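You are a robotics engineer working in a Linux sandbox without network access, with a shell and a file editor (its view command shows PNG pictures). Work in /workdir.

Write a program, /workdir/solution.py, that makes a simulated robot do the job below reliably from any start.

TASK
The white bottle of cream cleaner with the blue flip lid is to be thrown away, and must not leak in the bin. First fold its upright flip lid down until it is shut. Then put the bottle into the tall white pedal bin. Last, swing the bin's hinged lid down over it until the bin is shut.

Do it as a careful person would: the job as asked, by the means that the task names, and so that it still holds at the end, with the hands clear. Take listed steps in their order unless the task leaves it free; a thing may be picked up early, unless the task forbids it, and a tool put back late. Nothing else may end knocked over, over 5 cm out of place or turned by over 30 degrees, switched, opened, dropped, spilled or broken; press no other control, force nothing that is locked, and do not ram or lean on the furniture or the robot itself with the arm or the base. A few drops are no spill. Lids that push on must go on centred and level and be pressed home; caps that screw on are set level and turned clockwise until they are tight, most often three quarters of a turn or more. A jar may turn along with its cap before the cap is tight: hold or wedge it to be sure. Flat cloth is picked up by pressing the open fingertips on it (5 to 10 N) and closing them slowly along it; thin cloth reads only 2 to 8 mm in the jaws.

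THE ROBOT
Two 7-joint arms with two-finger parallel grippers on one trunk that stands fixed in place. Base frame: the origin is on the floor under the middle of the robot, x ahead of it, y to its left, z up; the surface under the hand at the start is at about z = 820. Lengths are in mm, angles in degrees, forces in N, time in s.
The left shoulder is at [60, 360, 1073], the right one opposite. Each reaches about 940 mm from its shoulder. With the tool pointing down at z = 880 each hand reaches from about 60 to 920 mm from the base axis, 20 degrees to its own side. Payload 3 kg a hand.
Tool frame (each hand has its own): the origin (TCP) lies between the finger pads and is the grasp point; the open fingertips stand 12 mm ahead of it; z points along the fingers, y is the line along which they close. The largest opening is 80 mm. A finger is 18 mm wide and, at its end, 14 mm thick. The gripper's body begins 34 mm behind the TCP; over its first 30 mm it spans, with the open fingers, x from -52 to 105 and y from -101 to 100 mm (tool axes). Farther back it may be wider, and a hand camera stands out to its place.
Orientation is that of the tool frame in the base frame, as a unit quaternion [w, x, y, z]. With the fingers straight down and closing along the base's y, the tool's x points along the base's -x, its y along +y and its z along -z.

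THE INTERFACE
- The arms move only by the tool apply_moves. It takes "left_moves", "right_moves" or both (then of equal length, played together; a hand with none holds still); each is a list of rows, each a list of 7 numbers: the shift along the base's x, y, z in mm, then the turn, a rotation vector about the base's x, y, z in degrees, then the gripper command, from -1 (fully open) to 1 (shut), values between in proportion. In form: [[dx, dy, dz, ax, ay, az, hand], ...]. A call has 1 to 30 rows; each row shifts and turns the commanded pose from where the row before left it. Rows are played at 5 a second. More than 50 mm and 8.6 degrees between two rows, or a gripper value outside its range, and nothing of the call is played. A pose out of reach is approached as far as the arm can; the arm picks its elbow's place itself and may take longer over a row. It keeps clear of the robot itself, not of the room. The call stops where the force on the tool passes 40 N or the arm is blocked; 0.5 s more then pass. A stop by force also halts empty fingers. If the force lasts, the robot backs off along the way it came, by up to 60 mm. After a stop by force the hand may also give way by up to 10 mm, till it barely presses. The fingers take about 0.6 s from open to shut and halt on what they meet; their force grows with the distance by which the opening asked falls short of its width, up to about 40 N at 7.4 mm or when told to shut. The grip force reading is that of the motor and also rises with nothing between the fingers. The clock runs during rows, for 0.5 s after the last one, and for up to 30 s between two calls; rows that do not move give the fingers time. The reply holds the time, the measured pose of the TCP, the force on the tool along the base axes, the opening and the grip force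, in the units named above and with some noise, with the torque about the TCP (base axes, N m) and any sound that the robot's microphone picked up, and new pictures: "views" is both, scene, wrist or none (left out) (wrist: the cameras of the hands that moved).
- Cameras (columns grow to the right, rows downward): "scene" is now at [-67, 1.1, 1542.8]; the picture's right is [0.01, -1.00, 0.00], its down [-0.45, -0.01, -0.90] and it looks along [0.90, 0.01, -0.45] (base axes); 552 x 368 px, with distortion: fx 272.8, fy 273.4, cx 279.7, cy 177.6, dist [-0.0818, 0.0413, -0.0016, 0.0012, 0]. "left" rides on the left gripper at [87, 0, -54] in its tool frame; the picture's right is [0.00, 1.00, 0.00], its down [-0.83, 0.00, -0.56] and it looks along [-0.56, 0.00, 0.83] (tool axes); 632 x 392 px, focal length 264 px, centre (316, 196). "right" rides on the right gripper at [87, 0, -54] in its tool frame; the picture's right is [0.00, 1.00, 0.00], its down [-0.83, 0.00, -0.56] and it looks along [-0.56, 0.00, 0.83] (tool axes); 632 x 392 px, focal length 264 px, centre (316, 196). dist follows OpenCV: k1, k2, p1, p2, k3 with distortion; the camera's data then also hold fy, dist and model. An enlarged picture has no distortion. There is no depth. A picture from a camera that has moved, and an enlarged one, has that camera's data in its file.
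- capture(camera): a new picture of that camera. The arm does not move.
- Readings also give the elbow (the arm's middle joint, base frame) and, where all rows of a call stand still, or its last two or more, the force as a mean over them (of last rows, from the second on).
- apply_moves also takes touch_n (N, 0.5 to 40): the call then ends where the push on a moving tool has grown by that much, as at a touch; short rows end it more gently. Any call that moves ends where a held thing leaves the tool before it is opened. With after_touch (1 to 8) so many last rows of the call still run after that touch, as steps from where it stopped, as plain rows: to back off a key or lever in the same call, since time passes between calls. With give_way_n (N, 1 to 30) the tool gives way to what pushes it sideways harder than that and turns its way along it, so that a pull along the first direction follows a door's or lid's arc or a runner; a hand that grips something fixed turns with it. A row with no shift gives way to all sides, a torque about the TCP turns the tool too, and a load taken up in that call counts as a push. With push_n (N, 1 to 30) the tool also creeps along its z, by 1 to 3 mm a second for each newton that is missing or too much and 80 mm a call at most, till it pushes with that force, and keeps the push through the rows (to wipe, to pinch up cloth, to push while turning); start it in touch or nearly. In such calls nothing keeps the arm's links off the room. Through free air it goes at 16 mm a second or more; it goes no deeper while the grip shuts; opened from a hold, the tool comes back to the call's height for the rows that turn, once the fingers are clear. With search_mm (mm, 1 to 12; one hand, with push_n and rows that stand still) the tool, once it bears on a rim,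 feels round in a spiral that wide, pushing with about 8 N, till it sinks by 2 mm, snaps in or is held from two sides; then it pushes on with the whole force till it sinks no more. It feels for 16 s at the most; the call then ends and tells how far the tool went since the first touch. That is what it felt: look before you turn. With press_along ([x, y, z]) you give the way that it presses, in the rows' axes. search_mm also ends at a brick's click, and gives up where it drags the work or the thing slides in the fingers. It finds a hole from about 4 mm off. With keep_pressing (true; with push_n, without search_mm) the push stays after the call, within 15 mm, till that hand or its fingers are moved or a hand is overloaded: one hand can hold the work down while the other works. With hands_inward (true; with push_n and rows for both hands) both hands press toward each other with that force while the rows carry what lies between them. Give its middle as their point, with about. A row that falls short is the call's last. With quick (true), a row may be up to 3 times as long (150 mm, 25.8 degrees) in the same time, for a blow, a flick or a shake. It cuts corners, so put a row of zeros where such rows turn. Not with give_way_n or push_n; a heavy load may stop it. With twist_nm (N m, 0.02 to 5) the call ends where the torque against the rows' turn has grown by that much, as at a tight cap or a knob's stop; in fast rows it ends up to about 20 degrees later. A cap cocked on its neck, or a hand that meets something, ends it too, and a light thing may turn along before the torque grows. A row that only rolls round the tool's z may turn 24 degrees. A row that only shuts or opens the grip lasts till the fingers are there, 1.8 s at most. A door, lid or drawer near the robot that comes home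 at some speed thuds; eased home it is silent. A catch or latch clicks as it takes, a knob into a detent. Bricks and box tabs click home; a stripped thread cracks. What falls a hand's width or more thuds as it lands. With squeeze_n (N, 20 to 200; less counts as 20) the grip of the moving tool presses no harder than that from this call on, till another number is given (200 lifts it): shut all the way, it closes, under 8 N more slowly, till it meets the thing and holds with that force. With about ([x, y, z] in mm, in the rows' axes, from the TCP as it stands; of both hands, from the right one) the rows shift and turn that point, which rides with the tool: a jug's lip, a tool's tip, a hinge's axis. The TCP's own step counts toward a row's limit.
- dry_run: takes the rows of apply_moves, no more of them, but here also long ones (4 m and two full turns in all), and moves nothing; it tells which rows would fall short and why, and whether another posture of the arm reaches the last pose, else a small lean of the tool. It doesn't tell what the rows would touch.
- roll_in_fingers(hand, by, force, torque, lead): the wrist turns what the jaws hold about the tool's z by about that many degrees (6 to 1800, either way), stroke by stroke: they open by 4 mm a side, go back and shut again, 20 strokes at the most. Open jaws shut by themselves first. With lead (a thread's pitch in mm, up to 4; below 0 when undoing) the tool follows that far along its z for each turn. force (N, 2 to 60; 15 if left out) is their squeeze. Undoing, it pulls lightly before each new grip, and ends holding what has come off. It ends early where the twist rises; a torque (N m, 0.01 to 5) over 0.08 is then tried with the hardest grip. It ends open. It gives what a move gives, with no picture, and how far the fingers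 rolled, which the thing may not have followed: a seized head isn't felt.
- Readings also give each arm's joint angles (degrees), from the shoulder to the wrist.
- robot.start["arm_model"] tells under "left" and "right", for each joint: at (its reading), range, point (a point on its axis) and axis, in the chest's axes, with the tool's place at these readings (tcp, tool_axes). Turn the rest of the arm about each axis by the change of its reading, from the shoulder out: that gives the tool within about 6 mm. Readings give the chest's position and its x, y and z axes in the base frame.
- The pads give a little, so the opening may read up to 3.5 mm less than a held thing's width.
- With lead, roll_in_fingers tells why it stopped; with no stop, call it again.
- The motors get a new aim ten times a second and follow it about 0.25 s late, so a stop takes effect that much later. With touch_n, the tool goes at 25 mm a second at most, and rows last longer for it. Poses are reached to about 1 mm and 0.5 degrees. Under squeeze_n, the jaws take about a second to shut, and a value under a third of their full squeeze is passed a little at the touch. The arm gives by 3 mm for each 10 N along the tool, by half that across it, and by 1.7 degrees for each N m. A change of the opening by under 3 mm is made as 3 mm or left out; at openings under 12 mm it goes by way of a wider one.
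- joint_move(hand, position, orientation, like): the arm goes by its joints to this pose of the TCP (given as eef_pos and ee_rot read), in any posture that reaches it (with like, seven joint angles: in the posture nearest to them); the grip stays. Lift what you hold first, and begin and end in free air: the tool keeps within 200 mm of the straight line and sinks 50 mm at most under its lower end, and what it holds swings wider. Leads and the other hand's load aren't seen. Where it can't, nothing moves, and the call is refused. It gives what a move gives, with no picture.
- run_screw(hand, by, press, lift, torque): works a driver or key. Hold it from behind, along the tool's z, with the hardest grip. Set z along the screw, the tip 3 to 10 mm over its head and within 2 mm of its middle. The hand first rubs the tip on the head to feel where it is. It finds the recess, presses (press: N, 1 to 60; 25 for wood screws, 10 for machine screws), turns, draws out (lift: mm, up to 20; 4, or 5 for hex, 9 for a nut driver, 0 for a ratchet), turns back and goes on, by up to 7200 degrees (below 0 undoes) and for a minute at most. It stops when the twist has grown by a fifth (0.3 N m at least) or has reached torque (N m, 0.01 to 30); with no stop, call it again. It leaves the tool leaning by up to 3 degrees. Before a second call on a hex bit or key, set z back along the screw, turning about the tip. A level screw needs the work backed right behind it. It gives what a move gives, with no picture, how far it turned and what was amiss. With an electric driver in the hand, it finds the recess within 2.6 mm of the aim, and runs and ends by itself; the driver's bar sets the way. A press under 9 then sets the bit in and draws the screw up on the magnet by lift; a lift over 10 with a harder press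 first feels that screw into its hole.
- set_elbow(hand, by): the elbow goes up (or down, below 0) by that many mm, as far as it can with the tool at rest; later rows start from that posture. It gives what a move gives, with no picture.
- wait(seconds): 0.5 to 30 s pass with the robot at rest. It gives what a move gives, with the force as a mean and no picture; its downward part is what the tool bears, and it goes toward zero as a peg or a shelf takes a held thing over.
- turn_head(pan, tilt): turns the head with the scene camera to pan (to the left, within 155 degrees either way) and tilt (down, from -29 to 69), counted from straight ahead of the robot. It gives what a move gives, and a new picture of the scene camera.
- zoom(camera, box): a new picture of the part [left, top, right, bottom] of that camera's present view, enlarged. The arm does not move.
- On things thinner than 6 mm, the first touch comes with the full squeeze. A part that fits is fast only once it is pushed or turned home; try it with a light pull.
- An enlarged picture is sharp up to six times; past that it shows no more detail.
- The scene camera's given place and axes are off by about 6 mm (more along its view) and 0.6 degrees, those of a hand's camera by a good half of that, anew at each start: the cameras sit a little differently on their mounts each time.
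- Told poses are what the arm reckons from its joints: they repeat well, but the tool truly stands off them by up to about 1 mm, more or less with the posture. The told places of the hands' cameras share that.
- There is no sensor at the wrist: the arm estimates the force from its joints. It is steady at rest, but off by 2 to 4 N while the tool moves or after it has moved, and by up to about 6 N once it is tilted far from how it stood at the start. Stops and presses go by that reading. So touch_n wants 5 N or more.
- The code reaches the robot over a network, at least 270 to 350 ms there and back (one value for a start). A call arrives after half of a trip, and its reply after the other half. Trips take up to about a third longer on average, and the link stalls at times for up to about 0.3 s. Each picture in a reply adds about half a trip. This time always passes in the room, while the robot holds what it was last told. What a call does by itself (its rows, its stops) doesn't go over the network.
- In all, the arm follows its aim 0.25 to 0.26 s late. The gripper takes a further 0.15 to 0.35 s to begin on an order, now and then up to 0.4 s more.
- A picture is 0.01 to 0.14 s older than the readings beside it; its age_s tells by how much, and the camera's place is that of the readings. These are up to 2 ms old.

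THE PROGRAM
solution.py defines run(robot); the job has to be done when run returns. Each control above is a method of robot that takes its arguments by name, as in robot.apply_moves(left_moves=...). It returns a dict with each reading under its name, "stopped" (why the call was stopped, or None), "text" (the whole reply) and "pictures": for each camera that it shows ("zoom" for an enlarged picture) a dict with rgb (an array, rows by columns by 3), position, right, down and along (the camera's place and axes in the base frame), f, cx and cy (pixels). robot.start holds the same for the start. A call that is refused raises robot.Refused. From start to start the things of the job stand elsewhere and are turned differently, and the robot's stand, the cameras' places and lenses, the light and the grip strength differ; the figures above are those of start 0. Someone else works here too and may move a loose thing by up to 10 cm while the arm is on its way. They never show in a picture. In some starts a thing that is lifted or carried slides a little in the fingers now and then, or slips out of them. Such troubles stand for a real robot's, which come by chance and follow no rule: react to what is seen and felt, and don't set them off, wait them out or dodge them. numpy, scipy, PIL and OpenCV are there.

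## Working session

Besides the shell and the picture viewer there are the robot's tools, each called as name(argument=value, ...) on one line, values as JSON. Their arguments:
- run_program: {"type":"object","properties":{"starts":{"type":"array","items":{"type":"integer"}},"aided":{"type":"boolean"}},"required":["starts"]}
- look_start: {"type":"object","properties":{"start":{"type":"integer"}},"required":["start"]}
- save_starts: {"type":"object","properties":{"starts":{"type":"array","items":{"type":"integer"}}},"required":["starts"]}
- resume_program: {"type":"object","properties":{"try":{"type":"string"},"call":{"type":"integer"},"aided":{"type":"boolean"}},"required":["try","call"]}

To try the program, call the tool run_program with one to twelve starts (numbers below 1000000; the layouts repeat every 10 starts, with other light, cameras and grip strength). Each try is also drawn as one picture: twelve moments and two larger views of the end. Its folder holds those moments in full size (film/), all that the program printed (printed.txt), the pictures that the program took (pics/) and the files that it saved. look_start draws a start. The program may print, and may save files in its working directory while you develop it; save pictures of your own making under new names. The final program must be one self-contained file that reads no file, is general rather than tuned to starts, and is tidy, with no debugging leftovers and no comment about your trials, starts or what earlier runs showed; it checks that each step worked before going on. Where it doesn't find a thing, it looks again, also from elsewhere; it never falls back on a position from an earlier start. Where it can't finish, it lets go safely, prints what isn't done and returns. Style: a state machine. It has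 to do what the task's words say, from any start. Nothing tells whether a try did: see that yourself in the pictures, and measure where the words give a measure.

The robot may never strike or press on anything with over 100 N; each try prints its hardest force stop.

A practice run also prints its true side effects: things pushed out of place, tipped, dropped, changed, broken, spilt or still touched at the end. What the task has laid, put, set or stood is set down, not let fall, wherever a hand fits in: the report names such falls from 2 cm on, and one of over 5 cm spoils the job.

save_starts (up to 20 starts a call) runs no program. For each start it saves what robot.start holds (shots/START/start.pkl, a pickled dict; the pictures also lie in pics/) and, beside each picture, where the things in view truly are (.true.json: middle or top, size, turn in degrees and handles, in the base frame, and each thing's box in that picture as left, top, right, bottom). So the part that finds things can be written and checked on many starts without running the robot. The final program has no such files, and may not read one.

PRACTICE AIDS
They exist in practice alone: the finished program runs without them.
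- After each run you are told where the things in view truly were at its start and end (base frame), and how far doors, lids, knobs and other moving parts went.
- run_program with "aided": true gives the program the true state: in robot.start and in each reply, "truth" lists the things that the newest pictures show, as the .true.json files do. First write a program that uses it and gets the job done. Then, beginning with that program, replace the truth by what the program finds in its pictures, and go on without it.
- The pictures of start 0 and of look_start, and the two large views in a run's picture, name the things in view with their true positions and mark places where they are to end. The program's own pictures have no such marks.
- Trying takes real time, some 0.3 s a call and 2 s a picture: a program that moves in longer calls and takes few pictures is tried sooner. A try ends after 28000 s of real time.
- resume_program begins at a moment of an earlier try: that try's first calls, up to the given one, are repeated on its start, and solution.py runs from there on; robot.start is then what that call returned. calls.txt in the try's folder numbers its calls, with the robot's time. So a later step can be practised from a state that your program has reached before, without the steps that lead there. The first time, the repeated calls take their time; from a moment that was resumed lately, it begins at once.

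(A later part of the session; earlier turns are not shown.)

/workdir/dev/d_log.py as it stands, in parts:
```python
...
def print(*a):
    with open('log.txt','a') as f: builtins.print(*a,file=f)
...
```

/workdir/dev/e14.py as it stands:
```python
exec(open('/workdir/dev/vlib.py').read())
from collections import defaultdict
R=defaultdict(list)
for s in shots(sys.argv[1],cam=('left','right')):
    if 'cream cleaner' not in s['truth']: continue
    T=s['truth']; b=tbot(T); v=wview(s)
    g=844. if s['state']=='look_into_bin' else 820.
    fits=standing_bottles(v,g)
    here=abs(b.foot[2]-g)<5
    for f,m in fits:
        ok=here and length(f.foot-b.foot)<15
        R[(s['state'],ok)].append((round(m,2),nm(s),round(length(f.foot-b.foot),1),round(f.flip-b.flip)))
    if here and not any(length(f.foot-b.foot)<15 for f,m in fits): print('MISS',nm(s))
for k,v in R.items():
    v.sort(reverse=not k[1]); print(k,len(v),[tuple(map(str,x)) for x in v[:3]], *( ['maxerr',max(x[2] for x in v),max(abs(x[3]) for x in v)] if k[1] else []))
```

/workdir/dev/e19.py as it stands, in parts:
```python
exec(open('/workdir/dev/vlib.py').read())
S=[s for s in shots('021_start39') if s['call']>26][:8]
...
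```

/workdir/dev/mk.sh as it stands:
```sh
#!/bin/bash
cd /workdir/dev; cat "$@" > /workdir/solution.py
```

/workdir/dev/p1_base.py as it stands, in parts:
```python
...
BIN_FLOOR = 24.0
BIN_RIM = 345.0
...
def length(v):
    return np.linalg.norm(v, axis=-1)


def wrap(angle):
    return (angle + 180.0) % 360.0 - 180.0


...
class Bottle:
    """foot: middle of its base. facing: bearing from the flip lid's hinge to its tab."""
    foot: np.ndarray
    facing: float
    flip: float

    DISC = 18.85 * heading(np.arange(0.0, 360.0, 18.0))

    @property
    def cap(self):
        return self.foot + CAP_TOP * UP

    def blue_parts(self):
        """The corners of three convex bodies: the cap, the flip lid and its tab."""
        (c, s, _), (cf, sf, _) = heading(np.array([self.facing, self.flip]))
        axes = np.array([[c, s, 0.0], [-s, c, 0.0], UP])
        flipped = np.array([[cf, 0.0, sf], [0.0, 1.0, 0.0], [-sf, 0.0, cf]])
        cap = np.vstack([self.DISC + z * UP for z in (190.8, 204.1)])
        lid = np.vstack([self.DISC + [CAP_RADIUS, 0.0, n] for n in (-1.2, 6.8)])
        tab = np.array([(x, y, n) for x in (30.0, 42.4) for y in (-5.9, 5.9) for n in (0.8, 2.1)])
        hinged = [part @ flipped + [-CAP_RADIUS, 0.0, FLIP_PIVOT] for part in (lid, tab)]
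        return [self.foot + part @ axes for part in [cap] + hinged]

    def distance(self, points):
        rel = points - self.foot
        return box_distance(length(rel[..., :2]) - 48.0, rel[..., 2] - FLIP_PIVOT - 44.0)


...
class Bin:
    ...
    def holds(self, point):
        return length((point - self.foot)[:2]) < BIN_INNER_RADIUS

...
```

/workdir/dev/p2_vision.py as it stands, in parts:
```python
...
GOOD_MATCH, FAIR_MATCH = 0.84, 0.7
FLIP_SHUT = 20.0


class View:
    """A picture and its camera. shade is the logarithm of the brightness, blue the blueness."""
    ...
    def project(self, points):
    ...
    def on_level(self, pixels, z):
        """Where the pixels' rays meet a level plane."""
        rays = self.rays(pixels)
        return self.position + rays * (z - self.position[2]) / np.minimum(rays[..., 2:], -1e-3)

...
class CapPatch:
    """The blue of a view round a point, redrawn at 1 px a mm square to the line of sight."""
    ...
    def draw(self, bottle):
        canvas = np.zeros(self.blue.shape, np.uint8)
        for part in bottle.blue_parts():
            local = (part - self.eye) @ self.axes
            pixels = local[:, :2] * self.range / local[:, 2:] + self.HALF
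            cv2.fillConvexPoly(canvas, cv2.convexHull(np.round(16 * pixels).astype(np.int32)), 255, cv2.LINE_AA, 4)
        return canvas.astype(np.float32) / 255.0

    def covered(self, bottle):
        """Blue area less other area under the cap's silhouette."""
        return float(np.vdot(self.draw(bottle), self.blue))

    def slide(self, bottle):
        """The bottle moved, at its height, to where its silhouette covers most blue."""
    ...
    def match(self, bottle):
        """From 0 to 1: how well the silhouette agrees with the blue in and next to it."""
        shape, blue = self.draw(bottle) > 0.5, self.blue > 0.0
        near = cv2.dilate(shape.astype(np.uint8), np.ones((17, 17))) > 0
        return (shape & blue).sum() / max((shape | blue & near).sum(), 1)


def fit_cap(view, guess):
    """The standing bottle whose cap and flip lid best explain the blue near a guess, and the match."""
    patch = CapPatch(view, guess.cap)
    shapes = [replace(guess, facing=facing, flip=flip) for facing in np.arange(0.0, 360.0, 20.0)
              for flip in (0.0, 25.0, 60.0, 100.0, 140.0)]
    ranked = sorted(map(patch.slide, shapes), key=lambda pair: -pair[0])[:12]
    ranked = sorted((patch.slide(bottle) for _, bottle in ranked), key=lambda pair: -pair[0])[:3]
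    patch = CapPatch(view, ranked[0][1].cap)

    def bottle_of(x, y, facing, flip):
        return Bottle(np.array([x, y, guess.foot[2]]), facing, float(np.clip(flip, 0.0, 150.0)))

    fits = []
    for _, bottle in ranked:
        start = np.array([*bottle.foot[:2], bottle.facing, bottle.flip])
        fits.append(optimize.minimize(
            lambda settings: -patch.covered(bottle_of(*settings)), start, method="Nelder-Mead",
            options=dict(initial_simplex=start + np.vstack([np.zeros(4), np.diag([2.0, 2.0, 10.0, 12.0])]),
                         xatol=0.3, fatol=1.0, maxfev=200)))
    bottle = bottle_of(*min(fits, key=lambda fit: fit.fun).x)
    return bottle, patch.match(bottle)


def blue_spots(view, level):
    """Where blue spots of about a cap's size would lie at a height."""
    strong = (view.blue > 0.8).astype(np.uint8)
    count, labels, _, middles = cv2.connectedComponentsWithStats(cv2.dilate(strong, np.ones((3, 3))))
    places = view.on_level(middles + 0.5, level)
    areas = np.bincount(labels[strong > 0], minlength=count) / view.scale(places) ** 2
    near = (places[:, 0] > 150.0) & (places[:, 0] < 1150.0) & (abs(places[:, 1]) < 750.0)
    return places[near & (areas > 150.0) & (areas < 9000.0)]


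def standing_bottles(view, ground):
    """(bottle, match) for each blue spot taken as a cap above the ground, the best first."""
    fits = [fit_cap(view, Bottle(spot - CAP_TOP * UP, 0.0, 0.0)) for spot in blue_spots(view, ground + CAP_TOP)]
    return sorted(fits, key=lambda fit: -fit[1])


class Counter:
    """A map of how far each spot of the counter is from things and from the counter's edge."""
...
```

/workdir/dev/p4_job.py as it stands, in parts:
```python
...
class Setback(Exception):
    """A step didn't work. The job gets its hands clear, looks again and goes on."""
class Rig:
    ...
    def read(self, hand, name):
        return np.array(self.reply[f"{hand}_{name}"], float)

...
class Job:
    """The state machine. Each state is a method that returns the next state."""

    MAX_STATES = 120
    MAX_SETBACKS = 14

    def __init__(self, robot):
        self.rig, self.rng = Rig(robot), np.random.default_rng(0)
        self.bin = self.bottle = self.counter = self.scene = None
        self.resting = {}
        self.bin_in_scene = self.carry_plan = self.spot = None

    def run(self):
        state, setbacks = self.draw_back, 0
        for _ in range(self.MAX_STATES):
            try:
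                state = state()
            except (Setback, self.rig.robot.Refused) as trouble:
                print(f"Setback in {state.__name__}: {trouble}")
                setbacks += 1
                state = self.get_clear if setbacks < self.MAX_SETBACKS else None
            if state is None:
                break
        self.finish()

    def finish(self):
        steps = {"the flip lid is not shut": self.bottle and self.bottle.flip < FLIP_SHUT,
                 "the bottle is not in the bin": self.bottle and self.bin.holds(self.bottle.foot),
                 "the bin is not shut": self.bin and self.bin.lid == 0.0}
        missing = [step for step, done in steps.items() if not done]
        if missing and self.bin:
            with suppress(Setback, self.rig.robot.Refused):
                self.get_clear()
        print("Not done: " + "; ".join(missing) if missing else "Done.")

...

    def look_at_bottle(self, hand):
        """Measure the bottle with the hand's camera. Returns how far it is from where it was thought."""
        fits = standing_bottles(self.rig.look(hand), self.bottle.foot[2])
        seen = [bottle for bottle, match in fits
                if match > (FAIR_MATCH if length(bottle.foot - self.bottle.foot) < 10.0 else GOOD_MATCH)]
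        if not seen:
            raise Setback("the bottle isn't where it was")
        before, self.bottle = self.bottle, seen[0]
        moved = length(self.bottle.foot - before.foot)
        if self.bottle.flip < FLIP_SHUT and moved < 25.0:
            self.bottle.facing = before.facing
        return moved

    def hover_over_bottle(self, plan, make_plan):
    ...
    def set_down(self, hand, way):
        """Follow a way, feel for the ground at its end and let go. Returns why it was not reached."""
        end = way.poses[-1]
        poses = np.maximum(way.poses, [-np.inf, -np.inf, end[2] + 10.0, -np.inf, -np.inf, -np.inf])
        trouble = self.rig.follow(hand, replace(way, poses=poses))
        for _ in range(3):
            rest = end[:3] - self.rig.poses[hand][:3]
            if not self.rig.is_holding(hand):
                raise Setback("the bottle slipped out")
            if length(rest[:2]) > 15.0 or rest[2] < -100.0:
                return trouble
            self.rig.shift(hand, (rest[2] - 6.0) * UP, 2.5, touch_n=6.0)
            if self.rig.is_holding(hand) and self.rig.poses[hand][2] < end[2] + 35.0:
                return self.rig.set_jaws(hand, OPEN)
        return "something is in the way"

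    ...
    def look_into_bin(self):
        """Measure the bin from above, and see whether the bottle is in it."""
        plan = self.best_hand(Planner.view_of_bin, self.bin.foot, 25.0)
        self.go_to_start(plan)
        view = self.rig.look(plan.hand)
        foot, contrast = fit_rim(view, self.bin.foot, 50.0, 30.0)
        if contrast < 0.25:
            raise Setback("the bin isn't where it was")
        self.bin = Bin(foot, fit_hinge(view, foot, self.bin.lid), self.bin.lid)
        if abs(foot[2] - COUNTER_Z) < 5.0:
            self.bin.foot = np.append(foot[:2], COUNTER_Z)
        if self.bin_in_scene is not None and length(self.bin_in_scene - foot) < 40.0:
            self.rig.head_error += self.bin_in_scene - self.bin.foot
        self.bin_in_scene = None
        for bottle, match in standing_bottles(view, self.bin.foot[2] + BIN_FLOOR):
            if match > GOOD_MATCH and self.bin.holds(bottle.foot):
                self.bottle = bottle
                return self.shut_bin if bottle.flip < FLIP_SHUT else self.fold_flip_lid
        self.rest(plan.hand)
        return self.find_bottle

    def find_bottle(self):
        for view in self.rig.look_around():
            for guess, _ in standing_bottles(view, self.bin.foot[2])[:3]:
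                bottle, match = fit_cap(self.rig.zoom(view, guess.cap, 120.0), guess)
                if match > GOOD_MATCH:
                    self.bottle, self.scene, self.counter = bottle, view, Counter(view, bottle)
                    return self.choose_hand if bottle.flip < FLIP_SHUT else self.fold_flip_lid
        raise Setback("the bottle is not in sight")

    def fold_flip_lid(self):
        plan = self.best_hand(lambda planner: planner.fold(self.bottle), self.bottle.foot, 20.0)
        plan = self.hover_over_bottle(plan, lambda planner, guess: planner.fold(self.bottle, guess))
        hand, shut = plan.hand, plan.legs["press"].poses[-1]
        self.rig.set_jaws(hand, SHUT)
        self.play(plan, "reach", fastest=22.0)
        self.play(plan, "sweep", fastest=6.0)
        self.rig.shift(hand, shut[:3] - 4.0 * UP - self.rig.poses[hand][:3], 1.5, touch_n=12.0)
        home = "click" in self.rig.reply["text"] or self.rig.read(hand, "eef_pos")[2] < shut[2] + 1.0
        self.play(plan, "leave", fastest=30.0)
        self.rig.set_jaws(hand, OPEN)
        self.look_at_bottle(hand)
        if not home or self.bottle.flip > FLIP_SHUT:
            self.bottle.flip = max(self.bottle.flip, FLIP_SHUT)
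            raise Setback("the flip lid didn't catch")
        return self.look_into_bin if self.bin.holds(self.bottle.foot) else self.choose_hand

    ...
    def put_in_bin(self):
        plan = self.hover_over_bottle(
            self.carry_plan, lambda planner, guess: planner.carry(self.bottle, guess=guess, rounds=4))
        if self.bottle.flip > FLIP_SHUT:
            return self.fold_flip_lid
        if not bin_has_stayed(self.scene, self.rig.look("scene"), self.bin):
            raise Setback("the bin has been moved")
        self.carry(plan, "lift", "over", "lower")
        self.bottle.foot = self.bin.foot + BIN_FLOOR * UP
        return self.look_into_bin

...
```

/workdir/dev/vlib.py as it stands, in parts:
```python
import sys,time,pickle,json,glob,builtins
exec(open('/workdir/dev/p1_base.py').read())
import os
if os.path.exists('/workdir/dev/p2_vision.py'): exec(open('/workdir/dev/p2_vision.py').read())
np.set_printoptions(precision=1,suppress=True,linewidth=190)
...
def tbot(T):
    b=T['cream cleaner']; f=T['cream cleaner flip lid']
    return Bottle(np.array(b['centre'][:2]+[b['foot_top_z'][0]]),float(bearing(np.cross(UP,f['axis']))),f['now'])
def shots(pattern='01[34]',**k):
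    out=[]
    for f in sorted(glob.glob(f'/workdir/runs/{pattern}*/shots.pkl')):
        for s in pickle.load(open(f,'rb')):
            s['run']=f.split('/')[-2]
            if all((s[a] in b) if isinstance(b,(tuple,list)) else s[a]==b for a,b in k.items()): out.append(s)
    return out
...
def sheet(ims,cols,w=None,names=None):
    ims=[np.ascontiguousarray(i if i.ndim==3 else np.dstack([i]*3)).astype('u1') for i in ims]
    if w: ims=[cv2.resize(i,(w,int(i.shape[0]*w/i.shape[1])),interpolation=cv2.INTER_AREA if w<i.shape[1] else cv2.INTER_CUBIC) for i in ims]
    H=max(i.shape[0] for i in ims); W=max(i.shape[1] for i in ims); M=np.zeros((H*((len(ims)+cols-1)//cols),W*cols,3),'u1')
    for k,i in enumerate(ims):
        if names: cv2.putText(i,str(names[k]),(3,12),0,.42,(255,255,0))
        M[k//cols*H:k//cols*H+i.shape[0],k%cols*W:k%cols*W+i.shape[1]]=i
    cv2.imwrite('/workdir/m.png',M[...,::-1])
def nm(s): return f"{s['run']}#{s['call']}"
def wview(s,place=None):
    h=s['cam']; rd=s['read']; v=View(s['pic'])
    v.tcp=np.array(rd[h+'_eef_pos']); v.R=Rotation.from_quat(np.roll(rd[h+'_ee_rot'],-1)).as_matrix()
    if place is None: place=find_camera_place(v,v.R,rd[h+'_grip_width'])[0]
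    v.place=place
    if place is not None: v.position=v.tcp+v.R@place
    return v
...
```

```bash
cd /workdir/runs; grep -o "flip[^,;]*" 007_start3/log.txt | uniq | head -20; echo; tail -12 007_start3/log.txt | cut -c1-260; echo; tail -12 009_start3/log.txt | cut -c1-260; cd ../dev; python3 e14.py '02[168]'
```

```text
flip lid {'centre': [492.0

[72.2] grip right p [ 491.4 -190.6 1007.9] err None F [0.4, 0.8, -1.2] w 79.9 0.1 q [-64, -55, 76, 135, 55, 74, 114] |  []
[73.2]  right p [ 490.1 -192.  1001.3] err [-0.9 -1.  -1.7] F [1.4, -1.2, 0.2] w 79.9 0.0 q [-64, -55, 76, 136, 56, 74, 114] |  []
[75.7] grip right p [ 490.6 -191.9 1003.4] err None F [0.4, -0.1, 6.1] w 50.5 17.2 q [-64, -54, 76, 135, 56, 74, 114] |  []
[77.7] grip right p [ 490.7 -191.9 1003.2] err None F [0.3, 1.5, 0.9] w 79.5 0.1 q [-64, -54, 76, 135, 56, 74, 114] |  []
[79.0]  right p [ 491.1 -191.4 1000.4] err [ 0.1 -0.4  0.4] F [1.0, -1.2, 3.0] w 79.5 0.2 q [-64, -55, 77, 136, 56, 74, 114] | stopped in row 1 (right hand): the force on the tool changed by as muc []
[81.0] grip right p [ 491.1 -191.3 1000.5] err None F [0.1, -1.1, 6.6] w 53.8 18.0 q [-64, -55, 77, 136, 56, 74, 114] |  []
[82.8] grip right p [ 491.1 -191.3 1000.4] err None F [0.1, 0.2, 1.7] w 79.9 0.1 q [-64, -54, 77, 136, 56, 74, 114] |  []
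[84.2]  right p [ 490.4 -190.6 1097.8] err [-0.6  0.4 -2.2] F [-0.6, -0.4, -0.7] w 79.9 0.1 q [-64, -57, 66, 128, 50, 87, 115] |  []
every row is in reach
every row is in reach
    truth cream cleaner {'centre': [491.0, -192.0, 923.0], 'yaw': 137.0, 'tilt': 0, 'foot_top_z': [820.0, 1025.0]}
    truth cream cleaner flip lid {'centre': [492.0, -191.0, 1030.0], 'now': -0.0}

[42.7]  left p [ 646.9  259.7 1371. ] err [-0.1 -0.3  0.7] F [-1.8, -3.0, 1.3] w 0.0 24.4 q [-1, -3, -5, 94, 59, 80, 94] |  []
    truth pedal bin lid {'centre': [627.0, 177.0, 1296.0], 'now': 81.2}
    truth pedal bin lid {'centre': [627.0, 177.0, 1296.0], 'now': 81.2}
[45.2]  left p [ 632.6  259.6 1370.7] err [-0.3 -0.4 -0.6] F [-0.3, -2.7, 0.4] w 0.0 23.8 q [-1, -6, -5, 97, 60, 80, 94] |  []
    truth pedal bin lid {'centre': [618.0, 178.0, 1295.0], 'now': 76.9}
    truth pedal bin lid {'centre': [618.0, 178.0, 1295.0], 'now': 76.9}
[47.9]  left p [ 611.8  259.7 1371.8] err [ 0.1 -0.3  0.8] F [-2.3, -3.5, -0.5] w 0.0 23.7 q [-1, -9, -5, 101, 59, 80, 94] |  []
    truth pedal bin lid {'centre': [599.0, 180.0, 1291.0], 'now': 68.2}
    truth pedal bin lid {'centre': [507.0, 186.0, 1183.0], 'now': -0.0}
[50.6]  left p [ 590.5  260.6 1368. ] err [-0.1  0.6 -0.5] F [-1.2, -3.0, 1.4] w 0.0 24.2 q [-1, -13, -5, 105, 59, 80, 93] |  []
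    truth pedal bin lid {'centre': [507.0, 186.0, 1183.0], 'now': -0.0}
    truth pedal bin lid {'centre': [507.0, 186.0, 1183.0], 'now': -0.0}
MISS 026_start53#37
('fold_flip_lid', np.True_) 74 [('0.68', '026_start49#15', '7.6', '-100'), ('0.73', '026_start45#15', '4.1', '-97'), ('0.79', '026_start55#17', '3.4', '-17')] maxerr 9.2 100
('put_in_bin', np.True_) 28 [('0.94', '021_start40#48', '1.8', '0'), ('0.94', '026_start44#39', '1.4', '0'), ('0.95', '026_start45#25', '0.6', '0')] maxerr 2.1 3
('look_into_bin', np.True_) 13 [('0.96', '021_start25#32', '1.7', '0'), ('0.96', '021_start34#41', '0.9', '0'), ('0.96', '021_start36#33', '1.3', '0')] maxerr 3.0 31
('look_into_bin', np.False_) 99 [('0.89', '026_start49#6', '31.5', '-1'), ('0.89', '021_start39#6', '31.4', '0'), ('0.88', '026_start49#36', '33.5', '0')]
('move_bottle', np.True_) 13 [('0.96', '021_start34#21', '0.4', '0'), ('0.97', '026_start41#24', '0.9', '0'), ('0.97', '026_start44#24', '0.2', '0')] maxerr 1.9 3
('fold_flip_lid', np.False_) 1 [('0.41', '026_start48#15', '275.8', '-100')]
```

```bash
cd /workdir/runs; for f in 00[2-9]*/{printed,log}.txt 01[0-7]*/log.txt; do [ -f $f ] || continue; x=$(grep -oP "(flip lid[^}]*'now': |flip )\K-?[0-9.]+" $f | uniq | tr '\n' ' '); [ -n "$x" ] && echo $f $x; done | cut -c1-200
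```

```text
002_start2/printed.txt 100.0
002_start7/printed.txt 100.0
003_start2/printed.txt 100.0 94.0 73.7 55.0 38.5 20.1 10.0 7.8 -0.0
006_start12/printed.txt 0.1
006_start13/printed.txt -0.0
006_start2/printed.txt 39.8
006_start22/printed.txt -0.0
006_start3/printed.txt -0.0
006_start9/printed.txt 62.5
007_start3/log.txt -0.0
008_start12/log.txt -0.0
008_start19/log.txt -0.0
008_start2/log.txt -0.0
008_start9/log.txt 133.5
009_start3/log.txt 100.0
013_start0/log.txt 100.0 8.9 -0.0
013_start3/log.txt 100.0 10.2 -0.0
014_start1/log.txt 100.0 11.8 -0.0
014_start2/log.txt 100.0 10.5 -0.0
014_start4/log.txt 100.0 10.3 -0.0
014_start5/log.txt 100.0 9.0 -0.0
014_start6/log.txt 100.0 11.9 -0.0
014_start7/log.txt 100.0 11.0 -0.0
014_start8/log.txt 100.0 10.7 -0.0
014_start9/log.txt 100.0 8.6 -0.0
015_start4/log.txt -0.0
016_start6/log.txt -0.0
017_start20/log.txt 100.0 8.6 -0.0
017_start23/log.txt 100.0 10.3 -0.0
```

```bash
cd /workdir/dev; cat > e21.py <<'E'
exec(open('/workdir/dev/vlib.py').read())
def shutfit(patch,b):
    best=-1e9
    for fa in np.arange(0,360,30.):
        sc,bb=patch.slide(replace(b,facing=fa,flip=0.))
        r=optimize.minimize(lambda s:-patch.covered(Bottle(np.array([s[0],s[1],b.foot[2]]),s[2],0.)),[*bb.foot[:2],fa],method='Nelder-Mead',options=dict(initial_simplex=np.array([*bb.foot[:2],fa])+np.vstack([np.zeros(3),np.diag([2,2,10.])]),maxfev=60))
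        best=max(best,-r.fun)
    return best
for s in shots('0[12]*',cam=('left','right'),state='look_into_bin'):
    if 'cream cleaner' not in s['truth']: continue
    b=tbot(s['truth'])
    if abs(b.foot[2]-844)>5: continue
    v=wview(s); fits=[f for f in standing_bottles(v,844.) if length(f[0].foot-b.foot)<30]
    if not fits: print(nm(s),'none'); continue
    f,m=fits[0]; p=CapPatch(v,f.cap); d=p.covered(f)-shutfit(p,f)
    out=[]
    for fl in (40,60,100):
        bo=replace(b,flip=float(fl)); p.blue=2*p.draw(bo)-1; out.append(round(p.covered(bo)-shutfit(p,bo)))
    print(nm(s),'flip',round(f.flip),'m %.2f'%m,'gain',round(d),'synthetic',out)
E
python3 e21.py
```

```text
017_start20#41 flip 2 m 0.96 gain 0 synthetic [163, 280, 913]
017_start23#33 flip 1 m 0.95 gain -1 synthetic [144, 271, 736]
017_start23#45 flip 0 m 0.95 gain -1 synthetic [141, 266, 722]
017_start23#56 flip 0 m 0.96 gain -1 synthetic [144, 272, 744]
018_start23#32 flip 0 m 0.97 gain 0 synthetic [43, 39, 217]
018_start24#41 flip 0 m 0.97 gain 0 synthetic [75, 146, 360]
018_start26#43 flip 0 m 0.96 gain -1 synthetic [167, 289, 978]
018_start27#33 flip 0 m 0.95 gain -1 synthetic [53, 62, 236]
018_start28#49 flip 0 m 0.97 gain 0 synthetic [81, 164, 449]
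018_start29#33 flip 0 m 0.97 gain 0 synthetic [105, 211, 549]
018_start30#42 flip 19 m 0.95 gain 17 synthetic [163, 287, 916]
018_start31#43 flip 15 m 0.94 gain 15 synthetic [115, 230, 581]
018_start32#33 flip 0 m 0.97 gain -1 synthetic [154, 281, 763]
021_start25#32 flip 0 m 0.96 gain 0 synthetic [59, 81, 246]
021_start25#37 flip 2 m 0.97 gain -1 synthetic [50, 52, 174]
021_start33#33 flip 2 m 0.97 gain -1 synthetic [165, 279, 852]
021_start34#41 flip 0 m 0.96 gain 0 synthetic [44, 30, 208]
021_start35#49 flip 0 m 0.97 gain 0 synthetic [61, 113, 331]
021_start36#33 flip 0 m 0.96 gain -1 synthetic [166, 284, 923]
021_start37#65 flip 4 m 0.97 gain 0 synthetic [79, 159, 439]
021_start38#32 flip 0 m 0.97 gain 0 synthetic [153, 282, 756]
021_start40#58 flip 0 m 0.96 gain 0 synthetic [146, 261, 635]
021_start42#32 flip 0 m 0.96 gain 0 synthetic [165, 284, 907]
021_start43#32 flip 0 m 0.96 gain 0 synthetic [146, 280, 723]
026_start50#47 flip 31 m 0.96 gain 7 synthetic [134, 250, 716]
026_start53#37 none
028_start100#41 flip 0 m 0.97 gain 0 synthetic [130, 233, 525]
```

```bash
cd /workdir/dev; cat > e22.py <<'E'
exec(open('/workdir/dev/vlib.py').read())
S=[s for s in shots('026_start5[03]',state='look_into_bin',cam=('left','right')) if s['call']>20]
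for s in S:
    v=wview(s); print(nm(s),v.position,[(b.foot,round(b.flip),round(m,2)) for b,m in standing_bottles(v,844.)],s['truth']['cream cleaner flip lid']['centre'],s['truth']['pedal bin']['centre'])
sheet([s['pic']['rgb'] for s in S],2,names=[nm(s) for s in S])
E
python3 e22.py
```

```text
026_start50#47 [ 637.5  117.6 1387.4] [(array([650.8, 147.4, 844. ]), 31, np.float64(0.96)), (array([817.9, 418.2, 844. ]), 0, np.float64(0.69))] [649.0, 146.0, 1054.0] [684.0, 177.0, 992.0]
026_start53#37 [ 423.8  193.6 1384. ] [(array([476.5, 279.7, 844. ]), 146, np.float64(0.64)), (array([545.1, 456.9, 844. ]), 110, np.float64(0.64))] [476.0, 279.0, 1051.0] [500.0, 190.0, 992.0]
```

View /workdir/m.png

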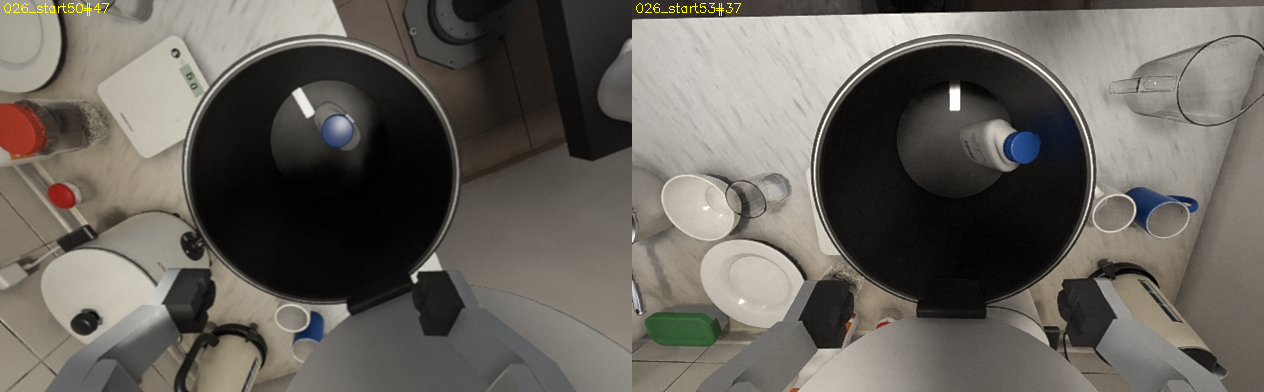

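```bash
cd /workdir/dev; python3 - <<'E'
s=open('p2_vision.py').read()
a=s.index('def fit_cap(view, guess):'); b=s.index('def blue_spots')
s=s[:a]+'''def fit_shape(view, guess, flips):
    """The standing bottle that covers most blue, with its flip lid within the given angles, and that area."""
    patch = CapPatch(view, guess.cap)
    shapes = [replace(guess, facing=facing, flip=flip) for facing in np.arange(0.0, 360.0, 20.0) for flip in flips]
    for count in (3 * len(flips), min(3, len(flips))):
        shapes = [bottle for _, bottle in sorted(map(patch.slide, shapes), key=lambda pair: -pair[0])[:count]]
    patch = CapPatch(view, shapes[0].cap)

    def bottle_of(x, y, facing, flip):
        return Bottle(np.array([x, y, guess.foot[2]]), facing, float(np.clip(flip, flips[0], flips[-1])))

    fits = []
    for bottle in shapes:
        start = np.array([*bottle.foot[:2], bottle.facing, bottle.flip])
        fits.append(optimize.minimize(
            lambda settings: -patch.covered(bottle_of(*settings)), start, method="Nelder-Mead",
            options=dict(initial_simplex=start + np.vstack([np.zeros(4), np.diag([2.0, 2.0, 10.0, 12.0])]),
                         xatol=0.3, fatol=1.0, maxfev=200)))
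    best = min(fits, key=lambda fit: fit.fun)
    return bottle_of(*best.x), -best.fun


def fit_cap(view, guess):
    """The standing bottle that best explains the blue near a guess, and the match.

    Blur makes a cap look a little larger, so its lid counts as open only if that fits clearly better.
    """
    (shut, shut_area), (ajar, ajar_area) = fit_shape(view, guess, [0.0]), fit_shape(view, guess, [15, 60, 100, 150])
    bottle = ajar if ajar_area > shut_area + 40.0 else shut
    return bottle, CapPatch(view, bottle.cap).match(bottle)


'''+s[b:]
s=s.replace("FLIP_SHUT = 20.0\n","")
open('p2_vision.py','w').write(s)

s=open('p1_base.py').read()
s=s.replace('''    def blue_parts(self):''','''    @property
    def is_shut(self):
        return self.flip == 0.0

    def blue_parts(self):''')
open('p1_base.py','w').write(s)
E
cat > e23.py <<'E'
exec(open('/workdir/dev/vlib.py').read())
from collections import defaultdict
R=defaultdict(list); t0=time.time(); n=0
for s in shots(sys.argv[1]):
    if 'cream cleaner' not in s['truth'] or s['state'] in('after',): continue
    T=s['truth']; b=tbot(T)
    if T['cream cleaner']['tilt']>3 or b.foot[2]<800: continue
    if s['run'][:3]=='026' and s['state']=='fold_flip_lid' and s['call'] in (15,17) : continue
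    if s['cam']=='scene':
        if not s['zoom'] or s['state']!='find_bottle': continue
        v=View(s['pic']); fits=[fit_cap(v,replace(b,flip=0.,facing=0.))]; tol=30
    else:
        if s['state']=='look_into_bin' and b.foot[2]<835: continue
        v=wview(s); fits=standing_bottles(v,round(b.foot[2])); tol=15
    n+=1
    fits=[(f,m) for f,m in fits if length(f.foot-b.foot)<tol]
    if not fits: print('MISS',nm(s),s['state']); continue
    f,m=fits[0]
    R[(s['state'],b.flip>5)].append((round(m,2),nm(s),round(length(f.foot-b.foot),1),round(f.flip-b.flip),round(abs(wrap(f.facing-b.facing)))))
for k,v in R.items():
    v.sort(); print(k,len(v),[tuple(map(str,x)) for x in v[:2]],'maxerr',max(x[2] for x in v),'flip',sorted(abs(x[3]) for x in v)[-3:],'facing',sorted(x[4] for x in v)[-4:])
print((time.time()-t0)/n)
E
python3 e23.py '0[12]*'
```

```text
MISS 013_start0#7 measure_bin
MISS 013_start0#9 measure_bin
MISS 013_start0#43 shut_bin
MISS 013_start3#36 shut_bin
MISS 014_start1#10 measure_bin
MISS 014_start1#46 shut_bin
MISS 014_start2#35 shut_bin
MISS 014_start4#7 measure_bin
MISS 014_start4#9 measure_bin
MISS 014_start5#7 measure_bin
MISS 014_start5#35 shut_bin
MISS 014_start6#7 measure_bin
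MISS 014_start6#9 measure_bin
MISS 014_start7#7 measure_bin
MISS 014_start7#9 measure_bin
MISS 014_start8#9 measure_bin
MISS 014_start9#35 shut_bin
('fold_flip_lid', True) 47 [('0.92', '021_start39#11', '1.2', '0', '1'), ('0.93', '014_start9#12', '0.1', '-1', '0')] maxerr 2.5 flip [2, 2, 2] facing [2, 2, 2, 2]
('fold_flip_lid', False) 46 [('0.96', '018_start23#19', '1.0', '0', '160'), ('0.96', '026_start41#22', '0.9', '0', '90')] maxerr 1.5 flip [0, 0, 0] facing [160, 167, 170, 176]
('move_bottle', False) 27 [('0.95', '018_start30#29', '1.0', '0', '0'), ('0.97', '014_start1#30', '1.4', '0', '153')] maxerr 1.9 flip [0, 0, 0] facing [149, 151, 153, 177]
('put_in_bin', False) 68 [('0.77', '018_start26#21', '0.3', '0', '8'), ('0.93', '014_start2#33', '3.5', '0', '1')] maxerr 3.5 flip [0, 0, 0] facing [178, 178, 178, 179]
('measure_bin', True) 9 [('0.47', '014_start2#7', '2.8', '-100', '14'), ('0.47', '014_start2#9', '2.8', '50', '8')] maxerr 5.9 flip [4, 50, 100] facing [2, 8, 14, 54]
('shut_bin', False) 2 [('0.79', '014_start8#34', '2.8', '0', '3'), ('0.92', '014_start7#35', '4.9', '0', '4')] maxerr 4.9 flip [0, 0] facing [3, 4]
('find_bottle', True) 37 [('0.92', '017_start20#9', '9.5', '2', '1'), ('0.92', '018_start30#9', '15.8', '1', '1')] maxerr 19.3 flip [2, 3, 39] facing [2, 2, 2, 8]
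('look_into_bin', False) 26 [('0.91', '018_start31#43', '1.6', '0', '1'), ('0.92', '018_start30#42', '0.6', '0', '2')] maxerr 3.0 flip [0, 0, 0] facing [8, 12, 158, 176]
('find_bottle', False) 7 [('0.97', '021_start40#46', '6.3', '0', '2'), ('0.97', '026_start44#37', '3.4', '0', '169')] maxerr 14.2 flip [0, 0, 0] facing [2, 32, 132, 169]
0.17304243074430453
```

```bash
cd /workdir/dev; python3 - <<'E'
s=open('p4_job.py').read()
def rep(a,b,n=1):
    global s
    assert s.count(a)>=1,a
    s=s.replace(a,b)
rep('''    MAX_STATES = 120
    MAX_SETBACKS = 14
''','''    MAX_STATES = 150
    MAX_REPEATS = 5
''')
rep('''        self.bin_in_scene = self.carry_plan = self.spot = None
''','''        self.bin_in_scene = self.carry_plan = self.spot = None
        self.pressed_home = self.in_bin = False
''')
rep('''        state, setbacks = self.draw_back, 0
        for _ in range(self.MAX_STATES):
            try:
                state = state()
            except (Setback, self.rig.robot.Refused) as trouble:
                print(f"Setback in {state.__name__}: {trouble}")
                setbacks += 1
                state = self.get_clear if setbacks < self.MAX_SETBACKS else None
''','''        state, setbacks = self.draw_back, []
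        for _ in range(self.MAX_STATES):
            try:
                state = state()
            except Exception as trouble:
                setbacks.append(f"Setback in {state.__name__}: {trouble}")
                print(setbacks[-1])
                state = self.get_clear if setbacks.count(setbacks[-1]) < self.MAX_REPEATS else None
''')
rep('''self.bottle and self.bottle.flip < FLIP_SHUT,
                 "the bottle is not in the bin": self.bottle and self.bin.holds(self.bottle.foot),''','''self.bottle and self.bottle.is_shut,
                 "the bottle is not in the bin": self.in_bin,''')
rep('''        before, self.bottle = self.bottle, seen[0]
        moved = length(self.bottle.foot - before.foot)
        if self.bottle.flip < FLIP_SHUT and moved < 25.0:
            self.bottle.facing = before.facing
        return moved
''','''        return self.note_bottle(seen[0])
''')
rep('''    def look_at_bottle(self, hand):''','''    def note_bottle(self, bottle):
        """Returns how far the bottle is from where it was thought. A shut lid hardly shows how it faces."""
        before, self.bottle = self.bottle or bottle, bottle
        moved = length(bottle.foot - before.foot)
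        if bottle.is_shut and moved < 25.0:
            bottle.facing = before.facing
        self.pressed_home &= bottle.is_shut
        return moved

    def look_at_bottle(self, hand):''')
rep('''        """Measure the bottle with the hand's camera. Returns how far it is from where it was thought."""''','''        """Measure the bottle with the hand's camera."""''')
rep('''                raise Setback("the bottle slipped out")''','''                self.pressed_home = False
                raise Setback("the bottle slipped out")''')
rep('''        for bottle, match in standing_bottles(view, self.bin.foot[2] + BIN_FLOOR):
            if match > GOOD_MATCH and self.bin.holds(bottle.foot):
                self.bottle = bottle
                return self.shut_bin if bottle.flip < FLIP_SHUT else self.fold_flip_lid
''','''        for bottle, match in standing_bottles(view, self.bin.foot[2] + BIN_FLOOR) if self.bottle else ():
            if self.bin.holds(view.on_level(view.project(bottle.cap), self.bin.foot[2] + BIN_RIM)):
                self.in_bin = True
                self.note_bottle(bottle if match > GOOD_MATCH else replace(bottle, flip=self.bottle.flip))
                return self.shut_bin if self.bottle.is_shut else self.fold_flip_lid
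''')
rep('''                    self.bottle, self.scene, self.counter = bottle, view, Counter(view, bottle)
                    return self.choose_hand if bottle.flip < FLIP_SHUT else self.fold_flip_lid''','''                    self.note_bottle(bottle)
                    self.scene, self.counter = view, Counter(view, bottle)
                    return self.choose_hand if self.pressed_home else self.fold_flip_lid''')
rep('''        home = "click" in self.rig.reply["text"] or self.rig.read(hand, "eef_pos")[2] < shut[2] + 1.0
''','''        self.pressed_home = "click" in self.rig.reply["text"] or self.rig.read(hand, "eef_pos")[2] < shut[2] + 1.0
''')
rep('''        if not home or self.bottle.flip > FLIP_SHUT:
            self.bottle.flip = max(self.bottle.flip, FLIP_SHUT)
            raise Setback("the flip lid didn't catch")
        return self.look_into_bin if self.bin.holds(self.bottle.foot) else self.choose_hand''','''        if not self.pressed_home:
            raise Setback("the flip lid didn't catch")
        return self.look_into_bin if self.in_bin else self.choose_hand''')
rep('''        if self.bottle.flip > FLIP_SHUT:
            return self.fold_flip_lid''','''        if not self.pressed_home:
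            return self.fold_flip_lid''')
open('p4_job.py','w').write(s)
E
grep -n FLIP_SHUT p*.py | grep -v p4_old; ./mk.sh p1_base.py p2_vision.py p3_plan.py p4_job.py d_log.py
cat > /workdir/slips.py <<'E'
import sys,glob,re
for d in sorted(glob.glob(f'/workdir/runs/{sys.argv[1]}*')):
    try: L=open(d+'/log.txt').read().split('\n')
    except: continue
    st=''
    for i,l in enumerate(L):
        if l.startswith('STATE'): st=l[6:]
        if 'left the tool' in l or 'the held' in l:
            t=[x for x in L[i+1:i+40] if 'TRUTH' in x][:1]
            print(d.split('/')[-1],st,re.sub(r' F .* q \[.*?\]','',l)[:110],'|',t[0].strip()[6:70] if t else '')
E
python3 /workdir/slips.py 0
```

```text
008_start12  [32.5]  right p [ 428.7 -286.1 1208.4] err [ -0.3   0.9 -51.6] | stopped in row 1 (right hand): the held thing | 
008_start9  [30.6]  right p [ 492.6 -185.8 1140.4] err [0.6 0.2 0.4] | stopped in row 2 (right hand): the held thing left  | 
014_start4 put_in_bin   #36 [83.9] left 30r p [ 624.5 -126.6 1152.7] stopped in row 4 (left hand): the held thing left the tool; the | bottle [632.0, -138.0, 923.0] tilt 0 flip -0.0 bin [670.0, 237.0
014_start4 put_in_bin Setback in put_in_bin: stopped in row 4 (left hand): the held thing left the tool; the commanded pose is now t | 
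014_start6 put_in_bin   #25 [57.1] right 30r p [ 687.8 -197.6 1158.9] stopped in row 4 (right hand): the held thing left the tool; t | bottle [696.0, -209.0, 923.0] tilt 0 flip -0.0 bin [680.0, 86.0]
014_start6 put_in_bin Setback in put_in_bin: stopped in row 4 (right hand): the held thing left the tool; the commanded pose is now  | 
015_start4  [106.9] up 48 left p [ 631.3 -140.  1090.3] err [ -1.    0.7 -20.1] | stopped in row 2 (left hand): the held t | 
016_start6  [57.7] up 10 right p [ 696.1 -201.9 1084.1] err [ -0.1   0.3 -27.7] | stopped in row 8 (right hand): the held  | 
016_start6  [75.7] down right p [ 696.3 -202.2 1016.9] err [0.3 0.8 1.1] | stopped in row 5 (right hand): the held thing l | 
016_start6  [80.6] up 48 right p [ 696.2 -203.4 1111.6] err [ 0.2 -0.4 -0.2] | stopped in row 2 (right hand): the held thi | 
016_start6  [106.3] down right p [ 696.6 -206.8 1048.6] err [ 1.6  0.2 32.8] | stopped in row 4 (right hand): the held thi | 
018_start25 put_in_bin   #27 [62.0] left 29r p [ 519.  -166.5 1153.2] stopped in row 4 (left hand): the held thing left the tool; the | bottle [518.0, -173.0, 923.0] tilt 0 flip -0.0 bin [700.0, 190.0
018_start28 put_in_bin   #26 [53.3] right 30r p [ 413.2  -48.7 1181.5] stopped in row 4 (right hand): the held thing left the tool; t | bottle [409.0, -49.0, 923.0] tilt 0 flip -0.0 bin [550.0, 140.0]
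021_start35 put_in_bin   #27 [62.2] left 30r p [ 521.6 -167.1 1159.7] stopped in row 4 (left hand): the held thing left the tool; the | bottle [520.0, -172.0, 923.0] tilt 0 flip -0.0 bin [700.0, 190.0
021_start37 put_in_bin   #26 [52.7] right 30r p [ 462.1 -249.9 1155.1] stopped in row 4 (right hand): the held thing left the tool; t | bottle [473.0, -268.0, 924.0] tilt 3 flip -0.0 bin [484.0, 119.0
021_start37 put_in_bin   #42 [85.8] right 30r p [ 476.7 -263.5 1163.5] stopped in row 4 (right hand): the held thing left the tool; t | bottle [478.0, -265.0, 923.0] tilt 0 flip -0.0 bin [484.0, 119.0
021_start39 put_in_bin   #26 [51.5] right 30r p [ 508.6   13.3 1398.5] stopped in row 14 (right hand): the held thing left the tool;  | bottle [416.0, 117.0, 869.0] tilt 104 flip -0.0 bin [600.0, 140.
021_start40 put_in_bin   #37 [96.4] left 28r p [ 625.8  -96.1 1155.9] stopped in row 4 (left hand): the held thing left the tool; the | bottle [636.0, -102.0, 923.0] tilt 0 flip -0.0 bin [684.0, 177.0
026_start41 put_in_bin   #38 [104.1] right 14r p [ 689.3 -218.9 1183.2] stopped in row 7 (right hand): the held thing left the tool;  | bottle [825.0, -167.0, 843.0] tilt 90 flip 0.0 bin [742.0, 44.0]
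026_start44 move_bottle   #27 [69.0] right 8r p [ 583.4  -66.7 1025.4] stopped in row 8 (right hand): the held thing left the tool; th | bottle [602.0, -111.0, 924.0] tilt 3 flip -0.0 bin [670.0, 237.0
026_start48 put_in_bin   #29 [55.4] right 26r p [ 427.1  -68.8 1203.3] stopped in row 5 (right hand): the held thing left the tool; t | bottle [407.0, -43.0, 924.0] tilt 4 flip -0.0 bin [550.0, 140.0]
026_start49 put_in_bin   #29 [53.0] right 14r p [ 492.6 -187.2 1163.5] stopped in row 4 (right hand): the held thing left the tool; t | bottle [492.0, -185.0, 923.0] tilt 0 flip -0.0 bin [600.0, 140.0
026_start52 put_in_bin   #28 [53.9] right 9r p [ 430.5 -284.3 1171.1] stopped in row 4 (right hand): the held thing left the tool; th | bottle [429.0, -286.0, 923.0] tilt 1 flip -0.0 bin [500.0, 140.0
```

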